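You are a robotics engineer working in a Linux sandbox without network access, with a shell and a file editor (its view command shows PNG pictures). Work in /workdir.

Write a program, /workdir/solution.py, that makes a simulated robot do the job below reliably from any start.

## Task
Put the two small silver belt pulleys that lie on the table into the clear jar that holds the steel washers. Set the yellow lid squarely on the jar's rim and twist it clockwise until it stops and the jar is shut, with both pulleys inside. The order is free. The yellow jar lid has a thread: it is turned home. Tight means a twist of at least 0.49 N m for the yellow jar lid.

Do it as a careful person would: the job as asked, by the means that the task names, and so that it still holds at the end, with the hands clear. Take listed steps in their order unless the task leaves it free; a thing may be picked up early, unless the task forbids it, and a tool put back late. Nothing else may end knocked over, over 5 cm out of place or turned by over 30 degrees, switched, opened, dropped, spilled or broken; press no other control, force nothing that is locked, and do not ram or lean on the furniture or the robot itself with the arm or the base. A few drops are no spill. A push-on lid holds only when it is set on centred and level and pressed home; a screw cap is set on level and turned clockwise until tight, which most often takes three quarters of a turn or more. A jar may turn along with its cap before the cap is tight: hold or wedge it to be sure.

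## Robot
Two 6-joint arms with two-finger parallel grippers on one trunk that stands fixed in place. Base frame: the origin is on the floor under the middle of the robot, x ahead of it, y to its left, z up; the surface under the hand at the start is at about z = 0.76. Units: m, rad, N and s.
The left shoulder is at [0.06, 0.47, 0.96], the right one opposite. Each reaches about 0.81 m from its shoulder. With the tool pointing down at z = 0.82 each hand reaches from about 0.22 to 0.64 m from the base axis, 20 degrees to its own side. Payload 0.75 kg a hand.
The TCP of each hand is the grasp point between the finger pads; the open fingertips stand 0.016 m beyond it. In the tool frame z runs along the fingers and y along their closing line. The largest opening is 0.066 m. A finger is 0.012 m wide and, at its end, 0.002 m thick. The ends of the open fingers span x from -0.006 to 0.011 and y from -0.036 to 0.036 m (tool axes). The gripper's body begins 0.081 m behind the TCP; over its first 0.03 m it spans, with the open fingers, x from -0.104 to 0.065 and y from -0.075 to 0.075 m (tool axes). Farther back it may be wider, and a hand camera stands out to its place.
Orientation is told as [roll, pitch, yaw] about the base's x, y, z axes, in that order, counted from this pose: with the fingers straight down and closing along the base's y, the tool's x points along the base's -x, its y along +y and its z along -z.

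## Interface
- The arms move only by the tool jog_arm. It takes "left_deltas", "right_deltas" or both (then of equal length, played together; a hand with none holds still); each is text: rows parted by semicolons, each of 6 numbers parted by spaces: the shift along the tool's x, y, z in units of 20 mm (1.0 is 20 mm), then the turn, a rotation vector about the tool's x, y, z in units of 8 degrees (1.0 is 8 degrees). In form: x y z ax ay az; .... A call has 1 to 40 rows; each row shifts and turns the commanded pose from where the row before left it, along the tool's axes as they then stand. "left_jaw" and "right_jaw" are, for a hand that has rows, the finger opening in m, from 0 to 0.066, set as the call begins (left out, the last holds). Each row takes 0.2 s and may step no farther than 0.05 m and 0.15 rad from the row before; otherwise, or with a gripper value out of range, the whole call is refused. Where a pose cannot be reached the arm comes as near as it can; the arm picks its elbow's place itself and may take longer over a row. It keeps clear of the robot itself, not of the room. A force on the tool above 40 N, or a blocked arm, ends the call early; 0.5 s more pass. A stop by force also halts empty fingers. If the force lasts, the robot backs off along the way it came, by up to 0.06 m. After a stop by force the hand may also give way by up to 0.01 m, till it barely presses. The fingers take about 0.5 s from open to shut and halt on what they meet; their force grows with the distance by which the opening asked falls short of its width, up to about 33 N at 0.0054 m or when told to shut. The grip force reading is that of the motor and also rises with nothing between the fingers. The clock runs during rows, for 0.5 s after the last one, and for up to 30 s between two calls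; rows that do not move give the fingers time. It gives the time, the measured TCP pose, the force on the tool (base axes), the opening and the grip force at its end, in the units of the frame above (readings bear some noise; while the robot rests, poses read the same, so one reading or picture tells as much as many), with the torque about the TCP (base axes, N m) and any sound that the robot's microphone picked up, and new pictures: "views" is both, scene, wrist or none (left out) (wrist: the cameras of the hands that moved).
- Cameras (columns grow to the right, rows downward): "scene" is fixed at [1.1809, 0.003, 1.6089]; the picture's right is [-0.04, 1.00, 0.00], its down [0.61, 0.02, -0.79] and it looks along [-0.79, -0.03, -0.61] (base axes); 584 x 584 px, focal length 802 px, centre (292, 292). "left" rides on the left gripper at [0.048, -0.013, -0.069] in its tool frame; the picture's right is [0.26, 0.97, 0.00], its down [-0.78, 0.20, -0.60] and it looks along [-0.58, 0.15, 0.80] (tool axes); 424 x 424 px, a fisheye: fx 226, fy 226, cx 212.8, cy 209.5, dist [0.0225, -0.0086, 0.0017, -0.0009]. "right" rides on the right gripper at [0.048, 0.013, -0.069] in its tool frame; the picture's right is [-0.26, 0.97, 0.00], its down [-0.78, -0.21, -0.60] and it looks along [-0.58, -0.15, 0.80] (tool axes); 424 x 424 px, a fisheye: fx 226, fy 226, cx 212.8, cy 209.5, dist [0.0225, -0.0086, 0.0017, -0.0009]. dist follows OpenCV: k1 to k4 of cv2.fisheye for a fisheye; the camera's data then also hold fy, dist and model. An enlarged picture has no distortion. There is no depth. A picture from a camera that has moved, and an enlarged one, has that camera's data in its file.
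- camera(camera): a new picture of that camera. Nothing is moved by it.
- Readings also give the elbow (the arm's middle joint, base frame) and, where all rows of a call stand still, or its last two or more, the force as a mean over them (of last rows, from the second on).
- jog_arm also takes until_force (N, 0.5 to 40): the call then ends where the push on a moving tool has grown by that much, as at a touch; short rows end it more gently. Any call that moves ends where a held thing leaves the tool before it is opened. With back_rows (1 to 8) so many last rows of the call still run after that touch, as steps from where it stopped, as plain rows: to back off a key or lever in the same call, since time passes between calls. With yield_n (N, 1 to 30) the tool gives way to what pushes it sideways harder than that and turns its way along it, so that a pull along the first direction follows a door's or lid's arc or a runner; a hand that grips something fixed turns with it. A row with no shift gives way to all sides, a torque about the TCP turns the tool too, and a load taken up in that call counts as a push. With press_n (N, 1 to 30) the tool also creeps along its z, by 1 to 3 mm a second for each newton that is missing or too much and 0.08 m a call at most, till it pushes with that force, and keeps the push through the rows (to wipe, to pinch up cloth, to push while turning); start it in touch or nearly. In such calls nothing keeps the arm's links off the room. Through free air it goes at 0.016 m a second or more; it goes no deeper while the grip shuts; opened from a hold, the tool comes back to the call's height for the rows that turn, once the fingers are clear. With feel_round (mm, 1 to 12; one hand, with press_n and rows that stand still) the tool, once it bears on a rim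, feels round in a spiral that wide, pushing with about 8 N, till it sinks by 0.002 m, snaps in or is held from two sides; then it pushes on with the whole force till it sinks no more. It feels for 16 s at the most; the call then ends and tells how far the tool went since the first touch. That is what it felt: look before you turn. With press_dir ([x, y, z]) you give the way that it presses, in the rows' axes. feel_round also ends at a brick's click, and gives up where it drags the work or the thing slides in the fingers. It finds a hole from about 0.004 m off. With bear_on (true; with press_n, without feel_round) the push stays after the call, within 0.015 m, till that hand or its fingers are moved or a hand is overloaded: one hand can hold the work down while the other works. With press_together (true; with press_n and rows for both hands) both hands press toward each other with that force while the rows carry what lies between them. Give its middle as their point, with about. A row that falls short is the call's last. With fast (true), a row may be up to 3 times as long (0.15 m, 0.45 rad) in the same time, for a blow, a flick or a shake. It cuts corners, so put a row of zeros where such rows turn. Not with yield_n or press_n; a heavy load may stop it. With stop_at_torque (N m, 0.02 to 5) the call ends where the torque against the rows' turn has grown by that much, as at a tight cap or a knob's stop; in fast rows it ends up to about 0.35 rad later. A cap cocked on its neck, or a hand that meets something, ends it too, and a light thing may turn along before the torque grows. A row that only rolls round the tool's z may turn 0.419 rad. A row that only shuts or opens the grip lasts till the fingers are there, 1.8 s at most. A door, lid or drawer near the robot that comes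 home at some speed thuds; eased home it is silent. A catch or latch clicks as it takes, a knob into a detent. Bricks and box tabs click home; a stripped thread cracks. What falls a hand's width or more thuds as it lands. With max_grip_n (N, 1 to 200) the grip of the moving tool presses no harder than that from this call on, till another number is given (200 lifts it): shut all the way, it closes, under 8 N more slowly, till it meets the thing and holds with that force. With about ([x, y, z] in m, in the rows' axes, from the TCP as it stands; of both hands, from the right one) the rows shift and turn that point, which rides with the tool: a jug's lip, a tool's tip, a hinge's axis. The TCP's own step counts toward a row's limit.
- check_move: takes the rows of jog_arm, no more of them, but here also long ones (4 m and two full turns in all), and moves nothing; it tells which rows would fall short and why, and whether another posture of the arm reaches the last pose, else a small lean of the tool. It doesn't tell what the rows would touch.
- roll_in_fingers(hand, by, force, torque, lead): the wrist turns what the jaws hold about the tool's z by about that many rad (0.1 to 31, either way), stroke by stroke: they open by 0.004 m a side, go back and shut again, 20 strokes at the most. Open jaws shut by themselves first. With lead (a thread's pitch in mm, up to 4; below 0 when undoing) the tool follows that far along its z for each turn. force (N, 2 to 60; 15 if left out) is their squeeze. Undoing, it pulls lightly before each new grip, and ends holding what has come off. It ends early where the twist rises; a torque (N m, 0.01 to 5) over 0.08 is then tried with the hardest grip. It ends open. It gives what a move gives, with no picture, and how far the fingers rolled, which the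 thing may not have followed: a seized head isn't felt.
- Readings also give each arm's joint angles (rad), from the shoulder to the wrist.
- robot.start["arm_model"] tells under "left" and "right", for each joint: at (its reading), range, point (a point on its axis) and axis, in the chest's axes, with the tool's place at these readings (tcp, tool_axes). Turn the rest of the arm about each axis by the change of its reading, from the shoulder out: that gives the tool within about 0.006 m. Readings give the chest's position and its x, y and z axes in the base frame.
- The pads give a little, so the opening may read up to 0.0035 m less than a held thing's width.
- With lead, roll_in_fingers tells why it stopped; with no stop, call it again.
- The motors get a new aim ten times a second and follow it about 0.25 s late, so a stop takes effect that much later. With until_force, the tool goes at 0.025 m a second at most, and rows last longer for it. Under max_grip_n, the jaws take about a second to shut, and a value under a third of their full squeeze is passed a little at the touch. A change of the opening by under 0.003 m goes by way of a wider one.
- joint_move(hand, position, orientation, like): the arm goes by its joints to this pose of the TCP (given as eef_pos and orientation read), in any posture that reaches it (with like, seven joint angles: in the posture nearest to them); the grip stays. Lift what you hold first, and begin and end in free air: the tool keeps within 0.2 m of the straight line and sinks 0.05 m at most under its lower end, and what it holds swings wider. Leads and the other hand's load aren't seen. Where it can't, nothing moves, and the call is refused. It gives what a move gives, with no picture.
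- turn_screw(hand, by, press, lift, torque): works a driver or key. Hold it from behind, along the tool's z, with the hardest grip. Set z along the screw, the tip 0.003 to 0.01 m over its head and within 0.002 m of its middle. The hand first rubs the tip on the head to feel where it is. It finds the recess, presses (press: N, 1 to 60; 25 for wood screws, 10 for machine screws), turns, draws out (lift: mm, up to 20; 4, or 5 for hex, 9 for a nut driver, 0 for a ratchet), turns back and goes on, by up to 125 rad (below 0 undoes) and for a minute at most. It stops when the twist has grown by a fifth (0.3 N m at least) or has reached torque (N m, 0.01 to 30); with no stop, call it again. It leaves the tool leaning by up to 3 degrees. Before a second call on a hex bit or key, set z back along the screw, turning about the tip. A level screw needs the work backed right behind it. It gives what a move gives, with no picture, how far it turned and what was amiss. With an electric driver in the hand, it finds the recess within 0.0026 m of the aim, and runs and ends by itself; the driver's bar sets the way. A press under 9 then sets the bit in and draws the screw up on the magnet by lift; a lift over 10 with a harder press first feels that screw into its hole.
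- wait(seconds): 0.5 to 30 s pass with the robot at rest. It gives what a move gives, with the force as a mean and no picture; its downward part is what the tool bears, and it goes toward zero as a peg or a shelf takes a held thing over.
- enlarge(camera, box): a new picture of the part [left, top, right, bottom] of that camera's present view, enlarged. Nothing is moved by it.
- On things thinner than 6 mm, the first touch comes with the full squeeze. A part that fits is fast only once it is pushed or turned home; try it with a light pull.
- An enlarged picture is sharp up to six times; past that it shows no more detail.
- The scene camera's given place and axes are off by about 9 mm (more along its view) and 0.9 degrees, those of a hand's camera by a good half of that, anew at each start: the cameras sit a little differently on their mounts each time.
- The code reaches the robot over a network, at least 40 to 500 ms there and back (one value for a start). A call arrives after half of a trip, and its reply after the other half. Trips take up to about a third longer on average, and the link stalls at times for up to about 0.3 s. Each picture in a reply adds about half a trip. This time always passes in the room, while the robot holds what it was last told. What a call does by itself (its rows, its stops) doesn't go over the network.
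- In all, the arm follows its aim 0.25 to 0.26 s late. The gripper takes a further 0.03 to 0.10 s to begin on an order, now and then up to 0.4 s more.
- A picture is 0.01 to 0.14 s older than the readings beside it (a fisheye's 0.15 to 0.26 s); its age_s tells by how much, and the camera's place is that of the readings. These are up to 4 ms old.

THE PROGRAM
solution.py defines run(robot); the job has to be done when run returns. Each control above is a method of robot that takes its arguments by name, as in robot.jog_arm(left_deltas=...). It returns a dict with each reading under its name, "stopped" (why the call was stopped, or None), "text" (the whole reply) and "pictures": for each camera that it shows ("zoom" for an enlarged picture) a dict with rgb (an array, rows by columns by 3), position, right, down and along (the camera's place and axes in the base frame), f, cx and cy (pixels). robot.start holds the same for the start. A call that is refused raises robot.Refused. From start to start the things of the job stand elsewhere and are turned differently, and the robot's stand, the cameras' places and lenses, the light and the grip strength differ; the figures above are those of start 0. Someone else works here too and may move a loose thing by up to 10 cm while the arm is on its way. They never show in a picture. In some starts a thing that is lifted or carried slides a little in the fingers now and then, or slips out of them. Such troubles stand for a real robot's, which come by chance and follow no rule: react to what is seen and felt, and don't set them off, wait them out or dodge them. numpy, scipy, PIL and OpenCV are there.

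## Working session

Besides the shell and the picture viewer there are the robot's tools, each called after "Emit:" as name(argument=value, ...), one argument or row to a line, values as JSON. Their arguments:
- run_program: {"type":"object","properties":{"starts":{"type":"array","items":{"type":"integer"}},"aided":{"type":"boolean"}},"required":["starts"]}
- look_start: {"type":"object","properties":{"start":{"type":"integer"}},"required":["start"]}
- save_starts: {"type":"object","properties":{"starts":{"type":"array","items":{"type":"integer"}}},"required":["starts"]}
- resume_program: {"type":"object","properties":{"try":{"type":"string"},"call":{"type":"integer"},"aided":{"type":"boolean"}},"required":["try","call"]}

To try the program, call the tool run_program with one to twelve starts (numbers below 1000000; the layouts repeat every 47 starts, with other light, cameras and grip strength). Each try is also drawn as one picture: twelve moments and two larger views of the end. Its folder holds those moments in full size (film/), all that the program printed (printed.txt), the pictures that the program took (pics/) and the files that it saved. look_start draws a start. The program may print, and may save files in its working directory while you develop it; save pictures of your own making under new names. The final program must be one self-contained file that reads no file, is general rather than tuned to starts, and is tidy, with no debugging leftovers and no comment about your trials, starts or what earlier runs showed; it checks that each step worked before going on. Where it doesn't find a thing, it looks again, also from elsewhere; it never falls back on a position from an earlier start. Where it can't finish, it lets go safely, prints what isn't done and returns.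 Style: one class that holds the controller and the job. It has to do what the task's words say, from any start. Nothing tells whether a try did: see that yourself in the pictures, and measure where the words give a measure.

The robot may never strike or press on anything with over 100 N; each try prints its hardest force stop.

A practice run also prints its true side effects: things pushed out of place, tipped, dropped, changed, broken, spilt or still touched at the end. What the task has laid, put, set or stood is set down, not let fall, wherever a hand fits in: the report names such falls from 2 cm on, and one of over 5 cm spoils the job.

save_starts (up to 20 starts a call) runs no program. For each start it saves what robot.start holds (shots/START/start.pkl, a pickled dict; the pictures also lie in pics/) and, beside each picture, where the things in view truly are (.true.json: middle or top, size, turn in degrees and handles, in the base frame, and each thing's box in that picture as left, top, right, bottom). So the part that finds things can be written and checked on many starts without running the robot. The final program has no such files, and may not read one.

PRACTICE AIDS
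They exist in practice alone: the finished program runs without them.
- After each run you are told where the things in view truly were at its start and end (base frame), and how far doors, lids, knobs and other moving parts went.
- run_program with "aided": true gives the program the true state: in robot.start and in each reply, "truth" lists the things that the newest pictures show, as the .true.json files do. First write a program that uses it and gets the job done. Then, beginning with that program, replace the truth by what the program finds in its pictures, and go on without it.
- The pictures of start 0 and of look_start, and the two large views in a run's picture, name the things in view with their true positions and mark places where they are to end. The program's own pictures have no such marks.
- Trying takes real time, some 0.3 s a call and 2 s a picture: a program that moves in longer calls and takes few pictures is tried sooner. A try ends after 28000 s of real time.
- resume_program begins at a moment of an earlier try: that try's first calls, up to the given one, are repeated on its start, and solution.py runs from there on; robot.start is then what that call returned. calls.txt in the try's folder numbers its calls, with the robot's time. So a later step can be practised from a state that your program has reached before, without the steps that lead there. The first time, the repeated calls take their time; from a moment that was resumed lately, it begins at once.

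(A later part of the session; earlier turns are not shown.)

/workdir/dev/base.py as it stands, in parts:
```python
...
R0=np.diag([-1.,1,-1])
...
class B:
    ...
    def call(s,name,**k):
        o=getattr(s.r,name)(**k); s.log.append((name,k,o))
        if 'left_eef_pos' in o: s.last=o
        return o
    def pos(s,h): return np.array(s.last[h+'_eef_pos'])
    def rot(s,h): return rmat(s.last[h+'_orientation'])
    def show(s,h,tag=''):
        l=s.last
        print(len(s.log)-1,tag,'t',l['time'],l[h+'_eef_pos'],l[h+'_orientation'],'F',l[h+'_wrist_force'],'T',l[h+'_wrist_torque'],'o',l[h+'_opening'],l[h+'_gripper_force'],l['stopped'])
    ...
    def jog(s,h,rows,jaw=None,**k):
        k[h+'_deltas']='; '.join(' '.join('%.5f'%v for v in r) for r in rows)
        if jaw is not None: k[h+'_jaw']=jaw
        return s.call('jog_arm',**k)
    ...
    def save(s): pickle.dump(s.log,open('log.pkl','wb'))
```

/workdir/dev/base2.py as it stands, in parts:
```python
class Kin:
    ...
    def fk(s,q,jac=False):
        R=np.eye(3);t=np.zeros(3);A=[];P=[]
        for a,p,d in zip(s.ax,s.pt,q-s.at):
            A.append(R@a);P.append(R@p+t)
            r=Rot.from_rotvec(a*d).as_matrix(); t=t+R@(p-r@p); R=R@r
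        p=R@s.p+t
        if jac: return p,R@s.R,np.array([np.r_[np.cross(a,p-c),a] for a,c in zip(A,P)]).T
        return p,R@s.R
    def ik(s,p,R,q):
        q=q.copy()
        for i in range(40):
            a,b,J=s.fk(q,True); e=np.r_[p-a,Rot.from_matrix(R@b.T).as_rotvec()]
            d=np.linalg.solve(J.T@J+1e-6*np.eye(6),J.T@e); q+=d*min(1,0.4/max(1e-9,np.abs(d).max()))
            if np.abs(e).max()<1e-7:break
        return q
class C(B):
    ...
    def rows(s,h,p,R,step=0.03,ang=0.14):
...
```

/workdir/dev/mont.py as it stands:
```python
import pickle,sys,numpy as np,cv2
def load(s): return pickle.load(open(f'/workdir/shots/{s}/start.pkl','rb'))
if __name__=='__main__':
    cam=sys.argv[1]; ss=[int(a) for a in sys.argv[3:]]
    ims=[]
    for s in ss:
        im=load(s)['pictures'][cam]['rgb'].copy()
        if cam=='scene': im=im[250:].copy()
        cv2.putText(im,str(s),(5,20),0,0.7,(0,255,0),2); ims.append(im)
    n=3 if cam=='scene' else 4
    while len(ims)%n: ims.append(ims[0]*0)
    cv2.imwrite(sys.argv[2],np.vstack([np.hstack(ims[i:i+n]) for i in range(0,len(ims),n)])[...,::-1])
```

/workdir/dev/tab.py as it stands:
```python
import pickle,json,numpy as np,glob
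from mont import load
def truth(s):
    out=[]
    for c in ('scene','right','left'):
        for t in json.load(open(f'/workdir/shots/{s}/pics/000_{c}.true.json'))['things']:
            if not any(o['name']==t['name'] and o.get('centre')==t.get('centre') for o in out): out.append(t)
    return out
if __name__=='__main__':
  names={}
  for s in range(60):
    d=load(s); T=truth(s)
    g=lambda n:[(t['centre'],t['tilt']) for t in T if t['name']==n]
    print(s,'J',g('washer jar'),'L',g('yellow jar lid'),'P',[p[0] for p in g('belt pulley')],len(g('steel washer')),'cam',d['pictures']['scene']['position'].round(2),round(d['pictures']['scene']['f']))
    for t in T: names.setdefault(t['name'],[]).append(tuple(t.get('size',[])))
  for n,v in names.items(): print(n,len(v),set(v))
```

```bash
cd /workdir/dev; python3 -c "import matplotlib" ; python3 -c "
import pickle,numpy as np
np.set_printoptions(precision=0,suppress=True,linewidth=200)
D=pickle.load(open('../runs/006_start0/data.pkl','rb'))
prev=None
for h,P,t,qc,q,p,w in D[:26]+D[48:96]:
    if prev is not None: print(t,w,'cmd-qprev',(qc-prev)*1000,'dq',(q-prev)*1000,'err',(q-qc)*1000)
    prev=q
"; cat > geo.py <<'E'
import numpy as np
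def axes(p): 
    M=np.array([p['right'],p['down'],p['along']],float).T; u,_,v=np.linalg.svd(M); return u@v
def rays(p,uv):
    uv=np.asarray(uv,float); x=(uv[...,0]-p['cx'])/p['f']; y=(uv[...,1]-p['cy'])/p.get('fy',p['f'])
    if p.get('model')=='fisheye':
        r=np.hypot(x,y)+1e-12; t=r.copy(); k=p['dist']
        for i in range(8): t=r/(1+k[0]*t**2+k[1]*t**4+k[2]*t**6+k[3]*t**8)
        return np.stack([x/r*np.sin(t),y/r*np.sin(t),np.cos(t)],-1)
    d=np.stack([x,y,np.ones_like(x)],-1); return d/np.linalg.norm(d,axis=-1,keepdims=True)
def pix(p,X):
    X=np.asarray(X,float)
    if p.get('model')=='fisheye':
        r=np.hypot(X[...,0],X[...,1])+1e-12; t=np.arctan2(r,X[...,2]); k=p['dist']; s=t*(1+k[0]*t**2+k[1]*t**4+k[2]*t**6+k[3]*t**8)/r
    else: s=1/X[...,2]
    return np.stack([p['cx']+p['f']*s*X[...,0],p['cy']+p.get('fy',p['f'])*s*X[...,1]],-1)
def proj(p,W): return pix(p,(np.asarray(W)-p['position'])@axes(p))
def hit(p,uv,z):
    d=rays(p,uv)@axes(p).T; return p['position']+d*((z-p['position'][2])/d[...,2])[...,None]
E
python3 -c "
from tab import *; from geo import *; import cv2
for s in range(47):
    T=truth(s); d=load(s); p=d['pictures']['scene']
    hsv=cv2.cvtColor(p['rgb'],cv2.COLOR_RGB2HSV); m=cv2.inRange(hsv,(17,120,150),(35,255,255)); m=cv2.erode(m,np.ones((9,9),np.uint8))
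    n,l,st,c=cv2.connectedComponentsWithStats(m); J=[t['centre'] for t in T if t['name']=='washer jar'][0]
    c=[hit(p,c[i],0.79) for i in range(1,n) if st[i,4]>60]; c.sort(key=lambda v:np.linalg.norm(v-J))
    L=([t['centre'] for t in T if t['name']=='yellow jar lid']+c)[0]
    f=lambda v:'(%.2f,%.2f) L%.3f R%.3f'%(v[0],v[1],np.hypot(v[0]-.06,v[1]-.47),np.hypot(v[0]-.06,v[1]+.47))
    P=[t['centre'] for t in T if t['name']=='belt pulley']
    print(s,'J',f(J),'| lid',f(L),'|',[f(v) for v in P],'dJ %.3f %.3f %.3f'%tuple(np.hypot(*(np.array(v)-J)[:2]) for v in [L]+P))
"
```

```text
5.3 0 cmd-qprev [ -1.  14.  17.  35.   4. -32.] dq [  0.  16.  14.  29.   2. -28.] err [ 1.  2. -3. -6. -2.  4.]
6.2 0 cmd-qprev [  6. -51.  16. -24.   4.  17.] dq [  3. -14.  14. -21.   3.  12.] err [-3. 37. -2.  3. -1. -5.]
7.0 0 cmd-qprev [-13.  -9. -47.  -6.  -6.  10.] dq [ -7.  -2. -30.  -8.  -3.  12.] err [ 6.  7. 17. -2.  3.  2.]
8.2 0 cmd-qprev [  3. -10.  51.  37.  -3.  -2.] dq [ 0.  2. 51. 34. -4. -2.] err [-3. 12. -0. -3. -1.  0.]
9.3 0.5 cmd-qprev [  3. -12.   0.   3.   1.  -0.] dq [2. 0. 0. 0. 2. 0.] err [-1. 12. -0. -3.  1.  0.]
10.9 1 cmd-qprev [  1. -12.   0.   3.  -1.  -0.] dq [0. 0. 1. 2. 0. 0.] err [-1. 12.  1. -1.  1.  0.]
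14.6 3 cmd-qprev [  1. -12.  -1.   1.  -1.  -0.] dq [0. 0. 2. 0. 0. 0.] err [-1. 12.  3. -1.  1.  0.]
15.4 0 cmd-qprev [  3. -12. -63. -10.  -7. -14.] dq [  0.   0. -51.  -5.   0. -17.] err [-3. 12. 12.  5.  7. -3.]
16.5 0 cmd-qprev [ -3.  23.  44. -19.  -5.   4.] dq [  0.  25.  39. -19.  -3.   5.] err [ 3.  2. -5.  0.  2.  1.]
17.6 0 cmd-qprev [  0. -40. -33.  21. -16.  11.] dq [ -2.  -4. -21.  22.  -7.   6.] err [-2. 36. 12.  1.  9. -5.]
18.4 0 cmd-qprev [-13.  -2.  15. -27.  17. -18.] dq [ -7.   0.  14. -26.  10. -11.] err [ 6.  2. -1.  1. -7.  7.]
19.5 0 cmd-qprev [  2. -49. -22.  21. -19.  -7.] dq [ -1. -14.  -9.  19. -14.  -9.] err [-3. 35. 13. -2.  5. -2.]
20.6 0.5 cmd-qprev [  3. -35. -13.   2.  -5.   2.] dq [ 0.  0. -2.  0.  0.  0.] err [-3. 35. 11. -2.  5. -2.]
22.2 1 cmd-qprev [  3. -35. -11.   2.  -5.   2.] dq [ 1. -2. -1.  2.  0.  0.] err [-2. 33. 10. -0.  5. -2.]
25.9 3 cmd-qprev [  2. -33. -10.   0.  -5.   2.] dq [ 0. -1. -2.  0.  0.  0.] err [-2. 32.  8. -0.  5. -2.]
26.7 0 cmd-qprev [  4. -29. -33.  -8.  -2.  27.] dq [  2.   0. -16.  -9.   0.  25.] err [-2. 29. 17. -1.  2. -2.]
27.6 0 cmd-qprev [ -4.  23.   2. -18.  11.  12.] dq [  0.  22.   0. -13.   7.   8.] err [ 4. -1. -2.  5. -4. -4.]
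28.4 0 cmd-qprev [ 3.  2. 11.  8.  4.  6.] dq [ 2.  4. 12.  1.  0. 11.] err [-1.  2.  1. -7. -4.  5.]
29.3 0 cmd-qprev [ 16. -37.  17.   9.   0. -13.] dq [12. -2. 16. 11.  0. -9.] err [-4. 35. -1.  2. -0.  4.]
30.3 0 cmd-qprev [-12. -16.  -2.  16. -17.  -6.] dq [ -7.   0.   2.  12. -14.  -5.] err [ 5. 16.  4. -4.  3.  1.]
31.5 0.5 cmd-qprev [ -5. -16.  -4.   4.  -3.  -1.] dq [0. 0. 0. 0. 0. 0.] err [ 5. 16.  4. -4.  3.  1.]
33.1 1 cmd-qprev [ -5. -16.  -4.   4.  -3.  -1.] dq [0. 0. 0. 0. 0. 0.] err [ 5. 16.  4. -4.  3.  1.]
36.8 3 cmd-qprev [ -5. -16.  -4.   4.  -3.  -1.] dq [0. 0. 2. 0. 0. 0.] err [ 5. 16.  6. -4.  3.  1.]
37.6 0 cmd-qprev [ 10.   1. -55.   1.  32.   8.] dq [  9.   2. -35.   0.  26.  10.] err [-1.  1. 20. -1. -6.  2.]
38.5 0 cmd-qprev [-22.  -1.  42.  -1. -14. -31.] dq [-19.   2.  38.   0. -10. -31.] err [ 3.  3. -4.  1.  4.  0.]
71.5 0 cmd-qprev [ 354.  345. -777.   -7.  334.  333.] dq [ 350.  371. -761.   -7.  333.  339.] err [-4. 26. 16. -0. -1.  6.]
72.5 0 cmd-qprev [-10.  21.  14.  -3. -19.   8.] dq [ -5.  21.  18.  -4. -19.   8.] err [ 5.  0.  4. -1.  0. -0.]
73.4 0 cmd-qprev [ -1. -58.  25.   0.  -8.  10.] dq [  0. -12.  24.   0.  -5.   6.] err [ 1. 46. -1. -0.  3. -4.]
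74.2 0 cmd-qprev [ 12. -11. -45. -15.  24. -19.] dq [ 12.  -2. -23. -15.  19. -13.] err [-0.  9. 22. -0. -5.  6.]
75.0 0 cmd-qprev [-12.  -8.  23.  -4.  -2.  16.] dq [-8.  2. 20. -2.  0. 11.] err [ 4. 10. -3.  2.  2. -5.]
76.2 0.5 cmd-qprev [ -4. -10.   3.  -2.  -2.   5.] dq [-2.  0.  1.  0.  0.  0.] err [ 2. 10. -2.  2.  2. -5.]
77.9 1 cmd-qprev [ -2. -10.   2.  -2.  -2.   5.] dq [ 0.  0.  2.  0. -2.  0.] err [ 2. 10.  0.  2.  0. -5.]
81.5 3 cmd-qprev [ -2. -10.  -0.  -2.  -0.   5.] dq [0. 2. 2. 0. 0. 0.] err [ 2. 12.  2.  2.  0. -5.]
82.5 0 cmd-qprev [-14. -27. -65.  24. -17.  -9.] dq [ -7.  -2. -47.  19. -16.  -2.] err [ 7. 25. 18. -5.  1.  7.]
83.6 0 cmd-qprev [ 14. -19.  41.   6.  32. -18.] dq [ 10.   2.  31.   7.  32. -16.] err [ -4.  21. -10.   1.  -0.   2.]
84.5 0 cmd-qprev [-20. -49.   7.  -6. -16.  -0.] dq [-17.  -2.   4.  -2.  -7.   0.] err [ 3. 47. -3.  4.  9.  0.]
85.3 0 cmd-qprev [ 15. -30.  -8. -11.  -9.  25.] dq [ 12.   0.   0.  -8. -11.  23.] err [-3. 30.  8.  3. -2. -2.]
86.2 0 cmd-qprev [-14. -12. -44.  11.   1.  10.] dq [-10.  -2. -27.   7.  -1.   7.] err [ 4. 10. 17. -4. -2. -3.]
87.3 0.5 cmd-qprev [ -4. -10. -17.   4.   2.   3.] dq [ 0.  2. -3.  0.  0.  0.] err [ 4. 12. 14. -4. -2. -3.]
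88.9 1 cmd-qprev [ -4. -12. -14.   4.   2.   3.] dq [ 0.  0. -2.  0.  0.  0.] err [ 4. 12. 12. -4. -2. -3.]
92.6 3 cmd-qprev [ -4. -12. -12.   4.   2.   3.] dq [ 0.  0. -2.  0.  0.  0.] err [ 4. 12. 10. -4. -2. -3.]
93.6 0 cmd-qprev [ -2.  15.  32.  -9.  15. -13.] dq [  0.  19.  34.  -7.   8. -12.] err [ 2.  4.  2.  2. -7.  1.]
94.5 0 cmd-qprev [ 13.  -7. -53.  12. -10. -12.] dq [  8.   2. -34.  10.  -8.  -7.] err [-5.  9. 19. -2.  2.  5.]
95.3 0 cmd-qprev [ 15. -18.  10. -14.  18. -14.] dq [ 11.   2.   9. -10.  14.  -9.] err [-4. 20. -1.  4. -4.  5.]
96.2 0 cmd-qprev [ -5. -20.  23.  -8.   1.   0.] dq [-2.  0. 16. -4.  1.  0.] err [ 3. 20. -7.  4.  0. -0.]
97.0 0 cmd-qprev [-13. -46. -11. -13. -16.  -9.] dq [-10.  -2.   5. -10. -14.  -7.] err [ 3. 44. 16.  3.  2.  2.]
98.2 0.5 cmd-qprev [ -3. -44. -16.  -3.  -2.  -2.] dq [ 0.  0. -2.  0.  0. -2.] err [ 3. 44. 14.  3.  2. -0.]
99.8 1 cmd-qprev [ -3. -44. -14.  -3.  -2.   0.] dq [ 0. -2. -1.  0.  0.  0.] err [ 3. 42. 13.  3.  2. -0.]
103.4 3 cmd-qprev [ -3. -42. -13.  -3.  -2.   0.] dq [-2. -2. -2.  0.  0.  0.] err [ 1. 40. 11.  3.  2. -0.]
104.3 0 cmd-qprev [ 10.  -9. -39.  21.  15.  39.] dq [  7.   0. -28.  19.  16.  35.] err [-3.  9. 11. -2.  1. -4.]
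105.1 0 cmd-qprev [  6. -39.  48.  13. -14.  -5.] dq [  2.   2.  51.  12. -17.  -3.] err [-4. 41.  3. -1. -3.  2.]
106.0 0 cmd-qprev [  6. -38. -11. -10.  -5.  -1.] dq [ 3.  0.  0. -9. -2.  0.] err [-3. 38. 11.  1.  3.  1.]
106.9 0 cmd-qprev [ -7. -65. -44. -26.   4. -15.] dq [ -3. -17. -32. -24.   3. -11.] err [ 4. 48. 12.  2. -1.  4.]
107.8 0 cmd-qprev [ -8. -13. -31.  32.   9.  12.] dq [ -4.  -4. -23.  30.  13.   7.] err [ 4.  9.  8. -2.  4. -5.]
108.9 0.5 cmd-qprev [-4. -9. -8.  2. -4.  5.] dq [ 0.  2. -3.  0.  1.  0.] err [ 4. 11.  5. -2.  5. -5.]
110.6 1 cmd-qprev [ -4. -11.  -5.   2.  -5.   5.] dq [-2.  0. -2.  0.  0.  0.] err [ 2. 11.  3. -2.  5. -5.]
114.3 3 cmd-qprev [ -2. -11.  -3.   2.  -5.   5.] dq [ 0.  2. -2.  1.  0.  0.] err [ 2. 13.  1. -1.  5. -5.]
115.1 0 cmd-qprev [ 12. -13.  -7.  -8.  -9.   5.] dq [ 7.  0. -1. -3. -5.  4.] err [-5. 13.  6.  5.  4. -1.]
116.2 0 cmd-qprev [ -6.   3.  61. -19. -20. -16.] dq [ -3.  10.  54. -16. -17. -11.] err [ 3.  7. -7.  3.  3.  5.]
117.0 0 cmd-qprev [  4. -33. -21. -12.  19. -10.] dq [  0.  -2.  -5. -10.  14.  -8.] err [-4. 31. 16.  2. -5.  2.]
117.8 0 cmd-qprev [-13.  -2. -18.  12.  12.  -9.] dq [-11.   2.  -4.   9.   5.  -7.] err [ 2.  4. 14. -3. -7.  2.]
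118.9 0 cmd-qprev [ 13. -41. -41.  11. -15.   7.] dq [ 11.  -2. -26.   8.  -9.  10.] err [-2. 39. 15. -3.  6.  3.]
120.0 0.5 cmd-qprev [  2. -39. -15.   3.  -6.  -3.] dq [ 0.  0. -4.  0.  0.  0.] err [-2. 39. 11. -3.  6.  3.]
121.7 1 cmd-qprev [  2. -39. -11.   3.  -6.  -3.] dq [ 0.  0. -1.  0. -2.  0.] err [-2. 39. 10. -3.  4.  3.]
125.3 3 cmd-qprev [  2. -39. -10.   3.  -4.  -3.] dq [ 0. -1. -2.  0.  0.  0.] err [-2. 38.  8. -3.  4.  3.]
126.3 0 cmd-qprev [  9. -47.  15. -23. -12.  19.] dq [  7.  -4.  19. -22. -14.  14.] err [-2. 43.  4.  1. -2. -5.]
127.1 0 cmd-qprev [ -2. -18. -24.  20.  -4.  -1.] dq [  0.   0. -12.  17.  -1.   0.] err [ 2. 18. 12. -3.  3.  1.]
128.1 0 cmd-qprev [ -4. -12.  15. -16.   7.  -7.] dq [ -2.   0.  12. -10.   5.  -9.] err [ 2. 12. -3.  6. -2. -2.]
128.9 0 cmd-qprev [-12.  12.  25.  -3.  15.   7.] dq [-9. 16. 25. -6. 12.  6.] err [ 3.  4. -0. -3. -3. -1.]
129.8 0 cmd-qprev [-11. -51. -14.  33.  -6. -17.] dq [ -7.   0.  -6.  28.   0. -14.] err [ 4. 51.  8. -5.  6.  3.]
130.9 0.5 cmd-qprev [ -4. -51.  -8.   5.  -6.  -3.] dq [ 0.  0. -3.  0.  0.  0.] err [ 4. 51.  5. -5.  6.  3.]
132.6 1 cmd-qprev [ -4. -51.  -5.   5.  -6.  -3.] dq [ 0. -2.  0.  0. -2.  0.] err [ 4. 49.  5. -5.  4.  3.]
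136.2 3 cmd-qprev [ -4. -49.  -5.   5.  -4.  -3.] dq [ 0. -2. -2.  0.  0.  0.] err [ 4. 47.  3. -5.  4.  3.]
0 J (0.48,-0.13) L0.732 R0.544 | lid (0.41,-0.17) L0.729 R0.461 | ['(0.39,0.10) L0.496 R0.656', '(0.32,-0.07) L0.597 R0.474'] dJ 0.084 0.245 0.178
1 J (0.40,-0.08) L0.645 R0.521 | lid (0.41,-0.17) L0.729 R0.461 | ['(0.43,0.21) L0.457 R0.772', '(0.26,0.12) L0.400 R0.622'] dJ 0.093 0.285 0.247
2 J (0.47,0.02) L0.605 R0.638 | lid (0.41,-0.07) L0.644 R0.532 | ['(0.34,0.10) L0.465 R0.636', '(0.40,0.12) L0.487 R0.680'] dJ 0.108 0.147 0.119
3 J (0.50,0.44) L0.443 R1.012 | lid (0.62,0.52) L0.564 R1.141 | ['(0.43,0.70) L0.436 R1.226', '(0.54,0.62) L0.501 R1.193'] dJ 0.146 0.269 0.187
4 J (0.51,0.50) L0.452 R1.066 | lid (0.70,0.44) L0.640 R1.114 | ['(0.53,0.73) L0.540 R1.292', '(0.51,0.58) L0.459 R1.144'] dJ 0.196 0.238 0.088
5 J (0.50,-0.04) L0.668 R0.617 | lid (0.51,-0.17) L0.782 R0.541 | ['(0.43,0.20) L0.458 R0.759', '(0.35,-0.01) L0.555 R0.545'] dJ 0.136 0.241 0.154
6 J (0.34,0.00) L0.544 R0.551 | lid (0.46,-0.17) L0.755 R0.500 | ['(0.50,0.19) L0.522 R0.794', '(0.43,0.04) L0.569 R0.632'] dJ 0.211 0.246 0.100
7 J (0.52,-0.65) L1.209 R0.492 | lid (0.40,-0.76) L1.273 R0.445 | ['(0.56,-0.52) L1.104 R0.499', '(0.63,-0.49) L1.115 R0.573'] dJ 0.162 0.137 0.198
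8 J (0.66,0.52) L0.599 R1.152 | lid (0.68,0.45) L0.623 R1.113 | ['(0.47,0.72) L0.484 R1.264', '(0.40,0.69) L0.404 R1.210'] dJ 0.068 0.281 0.315
9 J (0.36,-0.09) L0.631 R0.485 | lid (0.41,-0.17) L0.729 R0.461 | ['(0.38,0.04) L0.535 R0.602', '(0.43,0.06) L0.555 R0.649'] dJ 0.098 0.129 0.166
10 J (0.33,-0.04) L0.579 R0.503 | lid (0.41,-0.17) L0.729 R0.461 | ['(0.33,0.14) L0.424 R0.673', '(0.35,0.18) L0.412 R0.716'] dJ 0.151 0.189 0.228
11 J (0.48,0.72) L0.492 R1.267 | lid (0.62,0.54) L0.566 R1.154 | ['(0.35,0.77) L0.411 R1.268', '(0.51,0.60) L0.472 R1.163'] dJ 0.235 0.141 0.128
12 J (0.47,-0.08) L0.692 R0.567 | lid (0.46,-0.17) L0.755 R0.500 | ['(0.54,0.19) L0.558 R0.815', '(0.36,0.17) L0.421 R0.708'] dJ 0.087 0.280 0.281
13 J (0.40,0.04) L0.545 R0.610 | lid (0.46,-0.12) L0.713 R0.532 | ['(0.42,0.17) L0.470 R0.733', '(0.31,0.13) L0.418 R0.652'] dJ 0.173 0.130 0.128
14 J (0.61,0.40) L0.552 R1.028 | lid (0.69,0.47) L0.631 R1.131 | ['(0.46,0.71) L0.462 R1.243', '(0.57,0.45) L0.506 R1.053'] dJ 0.107 0.345 0.068
15 J (0.39,-0.08) L0.643 R0.509 | lid (0.41,-0.17) L0.729 R0.461 | ['(0.46,0.10) L0.544 R0.701', '(0.38,0.03) L0.546 R0.589'] dJ 0.090 0.200 0.109
16 J (0.38,0.04) L0.534 R0.604 | lid (0.51,-0.17) L0.782 R0.541 | ['(0.45,0.05) L0.575 R0.652', '(0.47,0.16) L0.514 R0.757'] dJ 0.249 0.073 0.153
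17 J (0.44,-0.02) L0.621 R0.590 | lid (0.41,-0.17) L0.729 R0.461 | ['(0.47,0.14) L0.525 R0.735', '(0.30,-0.07) L0.587 R0.466'] dJ 0.153 0.163 0.154
18 J (0.46,0.01) L0.610 R0.623 | lid (0.41,-0.17) L0.729 R0.461 | ['(0.32,0.14) L0.419 R0.662', '(0.40,0.08) L0.516 R0.643'] dJ 0.186 0.192 0.093
19 J (0.54,0.45) L0.482 R1.041 | lid (0.63,0.53) L0.572 R1.152 | ['(0.53,0.66) L0.508 R1.221', '(0.38,0.72) L0.402 R1.231'] dJ 0.117 0.203 0.315
20 J (0.42,-0.01) L0.598 R0.581 | lid (0.41,-0.17) L0.729 R0.461 | ['(0.45,0.13) L0.519 R0.718', '(0.28,0.10) L0.433 R0.605'] dJ 0.159 0.147 0.175
21 J (0.52,0.64) L0.486 R1.201 | lid (0.68,0.45) L0.622 R1.108 | ['(0.40,0.72) L0.423 R1.237', '(0.51,0.43) L0.451 R1.008'] dJ 0.256 0.137 0.209
22 J (0.42,-0.53) L1.065 R0.365 | lid (0.44,-0.68) L1.210 R0.434 | ['(0.62,-0.50) L1.125 R0.563', '(0.64,-0.37) L1.018 R0.590'] dJ 0.149 0.204 0.276
23 J (0.36,0.02) L0.539 R0.575 | lid (0.51,-0.17) L0.782 R0.541 | ['(0.44,-0.04) L0.632 R0.578', '(0.50,0.01) L0.641 R0.652'] dJ 0.243 0.098 0.146
24 J (0.30,0.19) L0.365 R0.702 | lid (0.37,0.11) L0.471 R0.661 | ['(0.37,0.45) L0.309 R0.971', '(0.41,0.43) L0.356 R0.963'] dJ 0.106 0.270 0.263
25 J (0.49,0.46) L0.426 R1.024 | lid (0.69,0.46) L0.629 R1.125 | ['(0.48,0.74) L0.500 R1.284', '(0.37,0.66) L0.358 R1.166'] dJ 0.203 0.283 0.228
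26 J (0.33,0.06) L0.493 R0.595 | lid (0.46,-0.12) L0.713 R0.532 | ['(0.47,0.00) L0.620 R0.623', '(0.39,0.08) L0.511 R0.643'] dJ 0.220 0.147 0.063
27 J (0.52,-0.04) L0.685 R0.632 | lid (0.51,-0.17) L0.782 R0.541 | ['(0.47,0.20) L0.495 R0.782', '(0.47,0.11) L0.542 R0.712'] dJ 0.133 0.237 0.159
28 J (0.39,-0.06) L0.627 R0.528 | lid (0.41,-0.17) L0.729 R0.461 | ['(0.45,0.20) L0.470 R0.775', '(0.31,0.04) L0.494 R0.572'] dJ 0.110 0.268 0.134
29 J (0.38,-0.08) L0.636 R0.500 | lid (0.41,-0.17) L0.729 R0.461 | ['(0.41,0.15) L0.475 R0.708', '(0.32,0.14) L0.421 R0.665'] dJ 0.094 0.231 0.229
30 J (0.37,-0.09) L0.643 R0.490 | lid (0.51,-0.17) L0.782 R0.541 | ['(0.50,-0.04) L0.673 R0.620', '(0.52,0.17) L0.552 R0.784'] dJ 0.159 0.142 0.297
31 J (0.42,0.14) L0.494 R0.708 | lid (0.41,-0.12) L0.686 R0.495 | ['(0.46,-0.01) L0.621 R0.609', '(0.27,0.01) L0.505 R0.520'] dJ 0.257 0.148 0.206
32 J (0.54,0.63) L0.509 R1.204 | lid (0.70,0.45) L0.637 R1.120 | ['(0.58,0.68) L0.560 R1.263', '(0.32,0.60) L0.289 R1.097'] dJ 0.239 0.061 0.225
33 J (0.45,0.51) L0.392 R1.056 | lid (0.62,0.52) L0.564 R1.141 | ['(0.31,0.73) L0.361 R1.227', '(0.49,0.63) L0.456 R1.183'] dJ 0.172 0.261 0.128
34 J (0.46,-0.01) L0.620 R0.609 | lid (0.41,-0.17) L0.729 R0.461 | ['(0.50,0.08) L0.586 R0.702', '(0.42,0.14) L0.491 R0.713'] dJ 0.169 0.096 0.152
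35 J (0.47,-0.75) L1.288 R0.499 | lid (0.32,-0.85) L1.347 R0.460 | ['(0.54,-0.70) L1.263 R0.529', '(0.50,-0.51) L1.071 R0.442'] dJ 0.187 0.080 0.246
36 J (0.33,-0.01) L0.548 R0.535 | lid (0.41,-0.17) L0.729 R0.461 | ['(0.41,-0.02) L0.604 R0.569', '(0.31,0.16) L0.402 R0.678'] dJ 0.182 0.082 0.167
37 J (0.39,0.03) L0.546 R0.601 | lid (0.51,-0.17) L0.782 R0.541 | ['(0.45,0.20) L0.474 R0.771', '(0.52,0.17) L0.548 R0.788'] dJ 0.238 0.173 0.190
38 J (0.41,0.02) L0.570 R0.600 | lid (0.41,-0.12) L0.686 R0.495 | ['(0.34,0.11) L0.462 R0.643', '(0.25,0.08) L0.436 R0.582'] dJ 0.139 0.107 0.166
39 J (0.39,-0.03) L0.597 R0.554 | lid (0.51,-0.17) L0.782 R0.541 | ['(0.48,0.20) L0.504 R0.793', '(0.45,0.11) L0.531 R0.698'] dJ 0.186 0.243 0.147
40 J (0.48,-0.08) L0.694 R0.570 | lid (0.41,-0.17) L0.729 R0.461 | ['(0.34,0.10) L0.466 R0.634', '(0.25,-0.03) L0.533 R0.479'] dJ 0.111 0.228 0.238
41 J (0.33,-0.08) L0.610 R0.477 | lid (0.46,-0.12) L0.713 R0.532 | ['(0.37,0.09) L0.493 R0.635', '(0.46,0.12) L0.529 R0.711'] dJ 0.136 0.166 0.234
42 J (0.36,0.07) L0.502 R0.621 | lid (0.46,-0.12) L0.713 R0.532 | ['(0.46,0.04) L0.580 R0.649', '(0.44,0.22) L0.457 R0.789'] dJ 0.214 0.095 0.169
43 J (0.36,-0.03) L0.586 R0.535 | lid (0.51,-0.17) L0.782 R0.541 | ['(0.52,0.11) L0.586 R0.737', '(0.42,-0.02) L0.612 R0.574'] dJ 0.202 0.205 0.057
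44 J (0.37,0.06) L0.516 R0.613 | lid (0.46,-0.12) L0.713 R0.532 | ['(0.50,0.17) L0.530 R0.773', '(0.51,0.07) L0.600 R0.700'] dJ 0.199 0.167 0.135
45 J (0.49,0.52) L0.430 R1.078 | lid (0.69,0.46) L0.633 R1.126 | ['(0.57,0.69) L0.554 R1.268', '(0.39,0.55) L0.336 R1.070'] dJ 0.214 0.190 0.104
46 J (0.48,-0.01) L0.638 R0.626 | lid (0.56,-0.12) L0.773 R0.610 | ['(0.43,0.16) L0.480 R0.728', '(0.41,0.20) L0.437 R0.759'] dJ 0.136 0.176 0.226Traceback (most recent call last):
  File "<string>", line 1, in <module>
    import matplotlib
ModuleNotFoundError: No module named 'matplotlib'
```

```bash
cd /workdir; cat > dev/base3.py <<'E'
SH={'left':np.array([0.06,0.47,0.96]),'right':np.array([0.06,-0.47,0.96])}
def Rz(a): return Rot.from_rotvec([0,0,a]).as_matrix()
def Ry(a): return Rot.from_rotvec([0,a,0]).as_matrix()
def radial(h,p,tilt=0,spin=0):
    a=np.arctan2(p[1]-SH[h][1],p[0]-SH[h][0]); return Rz(a)@Ry(-tilt)@R0@Rz(spin)
class D(C):
    def __init__(s,robot):
        super().__init__(robot); s.off={h:np.zeros(6) for h in s.K}; s.aim=dict(s.cmd)
    def jm(s,h,p,R,**k):
        super().jm(h,p,R,**k); s.off[h]=np.zeros(6); s.aim[h]=(s.pos(h),s.rot(h))
    def mv(s,h,p,R=None,step=0.02,ang=0.1,still=0,meas=False,**k):
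        K=s.K[h]; p0,Ra=(s.pos(h),s.rot(h)) if meas else s.aim[h]; p=np.array(p,float)
        if R is None: R=s.aim[h][1]
        rv=Rot.from_matrix(Ra.T@R).as_rotvec(); n=int(max(1,np.ceil(np.linalg.norm(p-p0)/step),np.ceil(np.linalg.norm(rv)/ang)))
        q=K.ik(p0,Ra,s.q(h)); held=s.q(h); rows=[]; off=s.off[h].copy()
        for i in range(1,n+1):
            pi=p0+(p-p0)*i/n; q=K.ik(pi,Ra@Rot.from_rotvec(rv*i/n).as_matrix(),q)
            r=np.linalg.norm((pi-SH[h])[:2])
            hi=np.array([.003,-.002,.002,.003,.004,.003]); lo=np.array([-.003,-(.006+.077*r),-.015,-.003,-.004,-.003])
            up=q>held+0.001; dn=q<held-0.001
            off=np.where(up,hi,np.where(dn,lo,off)); held=np.where(up|dn,q,held)
            rows+=s.rows(h,*K.fk(q+off),step=0.049,ang=0.149)
        s.off[h]=off; s.aim[h]=(p,R)
        rows+=[np.zeros(6)]*still
        while len(rows)>40: s.jog(h,rows[:40]); rows=rows[40:]
        o=s.jog(h,rows,**k); s.show(h,'mv err %s'%np.round((s.pos(h)-p)*1000,1)); s.extra(o); return o
    def extra(s,o):
        t=[l for l in o['text'].split('\n') if not l.startswith(('time','left_','right_','chest')) and 'joints allow' not in l]
        if t: print('    ##',t)
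    def tr(s,names=('yellow jar lid','washer jar','belt pulley')):
        o=s.call('camera',camera='scene'); T={}
        for t in o['truth']:
            if t['name'] in names: T.setdefault(t['name'],[]).append(t); print('      ',t['name'],t['centre'],'yaw',t['yaw'],'tilt',t['tilt'])
        return T
E
cat dev/base.py dev/base2.py dev/base3.py > solution.py; cat >> solution.py <<'E'
def run(robot):
    b=D(robot); h='right'; Z=np.zeros(6)
    try:
        b.jm('left',[0.35,0.4,1.05],R0)
        P=np.array([0.315,-0.07,0.776]);J=np.array([0.483,-0.128,0.856]);L=np.array([0.41,-0.17,0.79]);up=np.array([0,0,1.])
        b.jm(h,P+0.15*up,radial(h,P))
        b.mv(h,P+0.04*up,jaw=0.035,views='wrist')
        b.mv(h,P+0.008*up,step=0.01,views='wrist')
        b.jog(h,[Z]*4,jaw=0.0,views='wrist'); b.show(h)
        b.call('enlarge',camera=h,box=[140,90,300,250])
        b.mv(h,P+0.13*up)
        b.mv(h,J+0.04*up,radial(h,J))
        T=b.tr(); c=[t['centre'] for t in T['belt pulley'] if t['centre'][2]>0.8][0]
        A=b.pos(h)+(J-c)*[1,1,0]
        b.mv(h,A,meas=True,views='wrist'); b.tr()
        for z in np.arange(0.875,0.835,-0.004):
            A[2]=z; b.mv(h,A,step=0.005); b.tr(('washer jar','belt pulley'))
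        b.call('enlarge',camera=h,box=[110,60,330,280])
        b.mv(h,A+0.008*up)
        b.jog(h,[Z]*4,jaw=0.022,views='wrist'); b.show(h); b.extra(b.last); b.tr()
        b.mv(h,J+0.06*up,step=0.01,views='wrist'); b.tr()
        b.mv(h,L+0.13*up,radial(h,L),jaw=0.066)
        b.mv(h,L+0.03*up,views='wrist')
        b.mv(h,L-0.003*up,step=0.01,views='wrist'); b.tr()
        b.jog(h,[Z]*4,jaw=0.0,views='wrist'); b.show(h); b.tr()
        b.mv(h,L+0.11*up,views='wrist'); b.tr()
    finally: b.save()
E
```

```text
(no output)
```

Emit:
run_program(
  starts=[0],
  aided=true,
)

```text
start 0: the program ran to its end; ended at 52 s after 47 calls; force stops 1, the hardest at 48 N; side effects: none; picture: runs/007_start0/film.png
truly, at the start (base frame, m): belt pulley middle [0.388, 0.098, 0.768], turned -167.0 degrees; washer jar middle [0.483, -0.128, 0.808], turned -8.0 degrees; belt pulley middle [0.315, -0.07, 0.768], turned 61.0 degrees; yellow jar lid middle [0.41, -0.17, 0.775], turned -90.0 degrees; steel washer middle [0.484, -0.128, 0.774], turned 52.0 degrees; steel washer middle [0.483, -0.128, 0.771], turned 32.0 degrees; steel washer middle [0.484, -0.128, 0.768], turned 12.0 degrees; steel washer middle [0.483, -0.128, 0.765], turned -8.0 degrees; eraser middle [0.55, -0.32, 0.766], turned -110.0 degrees; yellow sticky flag middle [0.624, -0.118, 0.76], turned 138.0 degrees; yellow sticky flag middle [0.585, 0.148, 0.777], turned 85.0 degrees
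truly, at the end (base frame, m): belt pulley middle [0.388, 0.098, 0.768], turned -167.0 degrees; washer jar middle [0.414, -0.172, 0.838], turned -4.0 degrees; belt pulley middle [0.42, -0.158, 0.814], turned -23.0 degrees; steel washer middle [0.415, -0.172, 0.804], turned 54.0 degrees; steel washer middle [0.414, -0.171, 0.801], turned 34.0 degrees; steel washer middle [0.415, -0.172, 0.798], turned 14.0 degrees; steel washer middle [0.414, -0.172, 0.795], turned -5.0 degrees; yellow jar lid middle [0.41, -0.17, 0.775], turned -90.0 degrees; eraser middle [0.55, -0.32, 0.766], turned -110.0 degrees; yellow sticky flag middle [0.624, -0.118, 0.76], turned 138.0 degrees; small screwdriver middle [0.663, -0.194, 0.767], turned -53.0 degrees; sticky note pad middle [0.71, -0.239, 0.769], turned -70.0 degrees; white block middle [0.685, 0.356, 0.883]; marker pen middle [0.56, -0.45, 0.769], turned -78.0 degrees; cardboard box lid middle [0.711, 0.355, 0.874], turned to -0.0 degrees (shut 0.0, open 150.0); yellow sticky flag middle [0.585, 0.148, 0.777], turned 85.0 degrees
truly, parts that move: cardboard box lid turns from 0 (shut) to 150 (open) degrees: -0 at the start, -0 to -0 on the way, -0 at the end
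.13, 0.07] o 0.0161 0.1 None
       belt pulley [0.388, 0.098, 0.768] yaw -167.0 tilt 0
       washer jar [0.481, -0.128, 0.808] yaw -7.0 tilt 1
       belt pulley [0.485, -0.126, 0.842] yaw 58.0 tilt 3
       yellow jar lid [0.41, -0.17, 0.775] yaw -90.0 tilt 0
38 mv err [-0.9 -0.1 -4.1] t 37.2 [0.4821, -0.1281, 0.9119] [0.003, 0.01, 0.679] F [-2.8, -2.4, -11.2] T [0.17, -0.3, -0.03] o 0.0161 0.0 None
       belt pulley [0.388, 0.098, 0.768] yaw -167.0 tilt 0
       washer jar [0.484, -0.132, 0.865] yaw -7.0 tilt 1
       belt pulley [0.489, -0.129, 0.898] yaw 57.0 tilt 2
       yellow jar lid [0.41, -0.17, 0.775] yaw -90.0 tilt 0
40 mv err [-0.3 -0.2 -2.7] t 39.4 [0.4097, -0.1702, 0.9173] [-0.002, 0.002, 0.712] F [11.0, 7.7, -4.7] T [0.15, -0.11, 0.02] o 0.0166 0.1 None
41 mv err [ 3.7  3.9 66.1] t 41.0 [0.4137, -0.1661, 0.8861] [0.002, -0.045, 0.707] F [-8.7, -8.0, 0.0] T [0.11, -0.39, -0.02] o 0.0166 0.1 stopped in row 5 (right hand): the force on the tool passed its limit at 48 N (the readings are from after the stop); the commanded pose is now the measured one
    ## ['stops so far: 1, the hardest at 48 N', 'stopped in row 5 (right hand): the force on the tool passed its limit at 48 N (the readings are from after the stop); the commanded pose is now the measured one']
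42 mv err [15.5 13.3 97.6] t 42.6 [0.4255, -0.1567, 0.8846] [-0.002, -0.122, 0.714] F [7.0, 6.4, 27.2] T [-0.16, 0.28, -0.01] o 0.013 0.1 None
    ## ['stops so far: 1, the hardest at 48 N']
       belt pulley [0.388, 0.098, 0.768] yaw -167.0 tilt 0
       washer jar [0.418, -0.168, 0.84] yaw -5.0 tilt 8
       belt pulley [0.418, -0.157, 0.814] yaw -36.0 tilt 98
       yellow jar lid [0.41, -0.17, 0.775] yaw -90.0 tilt 0
44  t 49.1 [0.4226, -0.1601, 0.8734] [-0.002, -0.099, 0.712] F [4.6, 3.7, 18.8] T [-0.1, 0.15, -0.03] o 0.0009 0.1 None
       belt pulley [0.388, 0.098, 0.768] yaw -167.0 tilt 0
       washer jar [0.418, -0.169, 0.839] yaw -2.0 tilt 6
       belt pulley [0.422, -0.156, 0.814] yaw -24.0 tilt 95
       yellow jar lid [0.41, -0.17, 0.775] yaw -90.0 tilt 0
46 mv err [ 2.7  5.2 72.4] t 51.3 [0.4127, -0.1648, 0.9724] [0.0, -0.063, 0.714] F [-2.0, -1.6, -9.1] T [0.17, -0.27, 0.08] o 0.0 26.2 None
    ## ['stops so far: 1, the hardest at 48 N']
       belt pulley [0.388, 0.098, 0.768] yaw -167.0 tilt 0
       washer jar [0.414, -0.172, 0.838] yaw -4.0 tilt 0
       belt pulley [0.42, -0.158, 0.814] yaw -23.0 tilt 90
       yellow jar lid [0.41, -0.17, 0.775] yaw -90.0 tilt 0
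```

```bash
cd /workdir/runs/007_start0; cat printed.txt; ls pics/*.png
```

```text
1 jm t 2.0 [0.3517, 0.3988, 1.0422] [0.005, 0.031, -0.002] F [10.9, -3.3, 4.4] T [0.07, 0.37, 0.02] o 0.0659 0.1 None
2 jm t 3.5 [0.3134, -0.0756, 0.9192] [0.002, 0.024, 0.993] F [-8.2, -16.4, -1.1] T [-0.35, 0.12, 0.03] o 0.066 0.0 None
3 mv err [-0.3  0.5 -1.3] t 5.3 [0.3147, -0.0695, 0.8147] [0.004, 0.026, 0.997] F [4.1, 3.7, 4.7] T [-0.22, 0.25, 0.0] o 0.0348 0.0 None
4 mv err [-0.3 -0.1 -1.7] t 6.8 [0.3147, -0.0701, 0.7823] [0.004, 0.028, 0.99] F [3.0, 5.0, 4.8] T [-0.28, 0.23, -0.02] o 0.0348 0.0 None
5  t 8.6 [0.3146, -0.0701, 0.7811] [0.002, 0.024, 0.99] F [3.8, 7.4, 7.5] T [-0.26, 0.26, 0.03] o 0.0156 33.1 None
7 mv err [-0.1  0.3 -1.5] t 10.9 [0.3149, -0.0697, 0.9045] [0.004, 0.022, 0.991] F [-1.8, -2.3, -9.3] T [0.28, -0.12, -0.07] o 0.0156 32.9 None
8 mv err [-0.3 -1.2 -3. ] t 13.4 [0.4827, -0.1292, 0.893] [-0.003, 0.002, 0.682] F [-21.4, -16.4, -3.7] T [0.1, -0.27, 0.0] o 0.0156 32.7 None
       belt pulley [0.388, 0.098, 0.768] yaw -167.0 tilt 0
       washer jar [0.483, -0.128, 0.808] yaw -8.0 tilt 0
       belt pulley [0.49, -0.13, 0.88] yaw 57.0 tilt 2
       yellow jar lid [0.41, -0.17, 0.775] yaw -90.0 tilt 0
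10 mv err [ 0.8  0.7 -1.2] t 14.5 [0.4765, -0.1265, 0.8918] [-0.002, 0.003, 0.681] F [23.1, 18.6, 1.6] T [-0.24, 0.27, 0.03] o 0.0156 33.4 None
       belt pulley [0.388, 0.098, 0.768] yaw -167.0 tilt 0
       washer jar [0.483, -0.128, 0.808] yaw -8.0 tilt 0
       belt pulley [0.483, -0.128, 0.878] yaw 57.0 tilt 2
       yellow jar lid [0.41, -0.17, 0.775] yaw -90.0 tilt 0
12 mv err [ 0.2 -0.2 -2. ] t 16.2 [0.4759, -0.1274, 0.873] [0.005, 0.003, 0.676] F [4.8, 3.8, 5.5] T [-0.3, 0.2, 0.05] o 0.0156 33.0 None
       belt pulley [0.388, 0.098, 0.768] yaw -167.0 tilt 0
       washer jar [0.483, -0.128, 0.808] yaw -8.0 tilt 0
       belt pulley [0.483, -0.128, 0.86] yaw 57.0 tilt 2
14 mv err [-0.1 -0.6 -2.6] t 17.3 [0.4756, -0.1278, 0.8684] [0.002, 0.006, 0.673] F [3.6, 3.2, 5.6] T [-0.14, 0.3, -0.02] o 0.0156 32.9 None
       belt pulley [0.388, 0.098, 0.768] yaw -167.0 tilt 0
       washer jar [0.483, -0.128, 0.808] yaw -8.0 tilt 0
       belt pulley [0.482, -0.129, 0.854] yaw 57.0 tilt 2
16 mv err [-0.1  0.  -2. ] t 18.4 [0.4756, -0.1272, 0.865] [-0.002, 0.002, 0.682] F [21.5, 18.4, -1.8] T [-0.27, 0.18, -0.03] o 0.0156 32.8 None
       belt pulley [0.388, 0.098, 0.768] yaw -167.0 tilt 0
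       washer jar [0.483, -0.128, 0.808] yaw -8.0 tilt 0
       belt pulley [0.483, -0.128, 0.852] yaw 57.0 tilt 2
18 mv err [0.4 0.5 2.1] t 19.4 [0.4761, -0.1267, 0.8651] [0.003, -0.003, 0.681] F [19.8, 16.3, -0.3] T [-0.29, 0.24, 0.04] o 0.0156 33.0 None
       belt pulley [0.388, 0.098, 0.768] yaw -167.0 tilt 0
       washer jar [0.483, -0.128, 0.808] yaw -8.0 tilt 0
       belt pulley [0.483, -0.128, 0.852] yaw 57.0 tilt 2
20 mv err [ 0.9 -0.4  0.8] t 20.5 [0.4766, -0.1276, 0.8598] [-0.001, -0.009, 0.674] F [3.1, 2.9, 9.4] T [-0.15, 0.26, 0.03] o 0.0155 32.9 None
       belt pulley [0.388, 0.098, 0.768] yaw -167.0 tilt 0
       washer jar [0.483, -0.128, 0.808] yaw -8.0 tilt 1
       belt pulley [0.484, -0.128, 0.847] yaw 57.0 tilt 3
22 mv err [1.6 0.3 1.8] t 21.6 [0.4773, -0.1269, 0.8568] [-0.001, -0.007, 0.674] F [-16.5, -15.2, 1.6] T [-0.13, 0.07, 0.03] o 0.0155 33.3 None
       belt pulley [0.388, 0.098, 0.768] yaw -167.0 tilt 0
       washer jar [0.481, -0.129, 0.809] yaw -7.0 tilt 2
       belt pulley [0.485, -0.128, 0.843] yaw 57.0 tilt 3
24 mv err [3.1 1.6 5. ] t 22.7 [0.4788, -0.1256, 0.856] [0.0, -0.017, 0.677] F [18.0, 13.3, 15.6] T [-0.3, 0.52, -0.02] o 0.0155 33.2 None
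       belt pulley [0.388, 0.098, 0.768] yaw -167.0 tilt 0
       washer jar [0.482, -0.128, 0.808] yaw -7.0 tilt 1
       belt pulley [0.486, -0.126, 0.843] yaw 57.0 tilt 3
26 mv err [3.7 2.4 8.7] t 23.8 [0.4794, -0.1248, 0.8557] [-0.002, -0.024, 0.677] F [11.6, 7.7, 18.0] T [-0.3, 0.34, 0.0] o 0.0155 33.0 None
       belt pulley [0.388, 0.098, 0.768] yaw -167.0 tilt 0
       washer jar [0.482, -0.128, 0.808] yaw -7.0 tilt 0
       belt pulley [0.486, -0.126, 0.843] yaw 57.0 tilt 3
28 mv err [ 3.7  2.5 12.6] t 24.9 [0.4794, -0.1247, 0.8556] [-0.002, -0.024, 0.681] F [8.7, 6.7, 19.2] T [-0.44, 0.57, -0.01] o 0.0155 33.1 None
       belt pulley [0.388, 0.098, 0.768] yaw -167.0 tilt 0
       washer jar [0.482, -0.128, 0.808] yaw -7.0 tilt 0
       belt pulley [0.487, -0.125, 0.843] yaw 57.0 tilt 3
30 mv err [ 4.5  3.2 16.5] t 26.0 [0.4802, -0.124, 0.8555] [-0.002, -0.03, 0.682] F [10.2, 6.9, 22.0] T [-0.42, 0.53, 0.05] o 0.0155 33.3 None
       belt pulley [0.388, 0.098, 0.768] yaw -167.0 tilt 0
       washer jar [0.482, -0.127, 0.808] yaw -7.0 tilt 0
       belt pulley [0.487, -0.125, 0.843] yaw 57.0 tilt 4
32 mv err [ 5.4  4.  19.5] t 27.1 [0.4811, -0.1232, 0.8545] [0.0, -0.037, 0.682] F [13.4, 10.4, 26.1] T [-0.59, 0.5, 0.08] o 0.0155 33.0 None
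       belt pulley [0.388, 0.098, 0.768] yaw -167.0 tilt 0
       washer jar [0.483, -0.127, 0.808] yaw -7.0 tilt 0
       belt pulley [0.488, -0.124, 0.842] yaw 57.0 tilt 4
35 mv err [ 3.6  2.8 11.4] t 28.4 [0.4793, -0.1244, 0.8544] [0.0, -0.028, 0.68] F [5.1, 1.4, 15.3] T [0.22, -0.22, 0.08] o 0.0155 32.9 None
36  t 34.6 [0.4786, -0.125, 0.8545] [0.0, -0.024, 0.679] F [1.7, 0.6, 14.4] T [0.04, -0.13, 0.07] o 0.0161 0.1 None
       belt pulley [0.388, 0.098, 0.768] yaw -167.0 tilt 0
       washer jar [0.481, -0.128, 0.808] yaw -7.0 tilt 1
       belt pulley [0.485, -0.126, 0.842] yaw 58.0 tilt 3
       yellow jar lid [0.41, -0.17, 0.775] yaw -90.0 tilt 0
38 mv err [-0.9 -0.1 -4.1] t 37.2 [0.4821, -0.1281, 0.9119] [0.003, 0.01, 0.679] F [-2.8, -2.4, -11.2] T [0.17, -0.3, -0.03] o 0.0161 0.0 None
       belt pulley [0.388, 0.098, 0.768] yaw -167.0 tilt 0
       washer jar [0.484, -0.132, 0.865] yaw -7.0 tilt 1
       belt pulley [0.489, -0.129, 0.898] yaw 57.0 tilt 2
       yellow jar lid [0.41, -0.17, 0.775] yaw -90.0 tilt 0
40 mv err [-0.3 -0.2 -2.7] t 39.4 [0.4097, -0.1702, 0.9173] [-0.002, 0.002, 0.712] F [11.0, 7.7, -4.7] T [0.15, -0.11, 0.02] o 0.0166 0.1 None
41 mv err [ 3.7  3.9 66.1] t 41.0 [0.4137, -0.1661, 0.8861] [0.002, -0.045, 0.707] F [-8.7, -8.0, 0.0] T [0.11, -0.39, -0.02] o 0.0166 0.1 stopped in row 5 (right hand): the force on the tool passed its limit at 48 N (the readings are from after the stop); the commanded pose is now the measured one
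    ## ['stops so far: 1, the hardest at 48 N', 'stopped in row 5 (right hand): the force on the tool passed its limit at 48 N (the readings are from after the stop); the commanded pose is now the measured one']
42 mv err [15.5 13.3 97.6] t 42.6 [0.4255, -0.1567, 0.8846] [-0.002, -0.122, 0.714] F [7.0, 6.4, 27.2] T [-0.16, 0.28, -0.01] o 0.013 0.1 None
    ## ['stops so far: 1, the hardest at 48 N']
       belt pulley [0.388, 0.098, 0.768] yaw -167.0 tilt 0
       washer jar [0.418, -0.168, 0.84] yaw -5.0 tilt 8
       belt pulley [0.418, -0.157, 0.814] yaw -36.0 tilt 98
       yellow jar lid [0.41, -0.17, 0.775] yaw -90.0 tilt 0
44  t 49.1 [0.4226, -0.1601, 0.8734] [-0.002, -0.099, 0.712] F [4.6, 3.7, 18.8] T [-0.1, 0.15, -0.03] o 0.0009 0.1 None
       belt pulley [0.388, 0.098, 0.768] yaw -167.0 tilt 0
       washer jar [0.418, -0.169, 0.839] yaw -2.0 tilt 6
       belt pulley [0.422, -0.156, 0.814] yaw -24.0 tilt 95
       yellow jar lid [0.41, -0.17, 0.775] yaw -90.0 tilt 0
46 mv err [ 2.7  5.2 72.4] t 51.3 [0.4127, -0.1648, 0.9724] [0.0, -0.063, 0.714] F [-2.0, -1.6, -9.1] T [0.17, -0.27, 0.08] o 0.0 26.2 None
    ## ['stops so far: 1, the hardest at 48 N']
       belt pulley [0.388, 0.098, 0.768] yaw -167.0 tilt 0
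       washer jar [0.414, -0.172, 0.838] yaw -4.0 tilt 0
       belt pulley [0.42, -0.158, 0.814] yaw -23.0 tilt 90
       yellow jar lid [0.41, -0.17, 0.775] yaw -90.0 tilt 0
pics/000_left.png
pics/000_right.png
pics/000_scene.png
pics/003_right.png
pics/005_right.png
pics/006_right.png
pics/007_zoom.png
pics/011_scene.png
pics/012_right.png
pics/013_scene.png
pics/015_scene.png
pics/017_scene.png
pics/019_scene.png
pics/021_scene.png
pics/023_scene.png
pics/025_scene.png
pics/027_scene.png
pics/029_scene.png
pics/031_scene.png
pics/033_scene.png
pics/035_scene.png
pics/036_zoom.png
pics/038_right.png
pics/040_scene.png
pics/041_right.png
pics/042_scene.png
pics/044_right.png
pics/045_right.png
pics/047_scene.png
pics/048_right.png
pics/050_scene.png
pics/051_right.png
pics/052_scene.png
```

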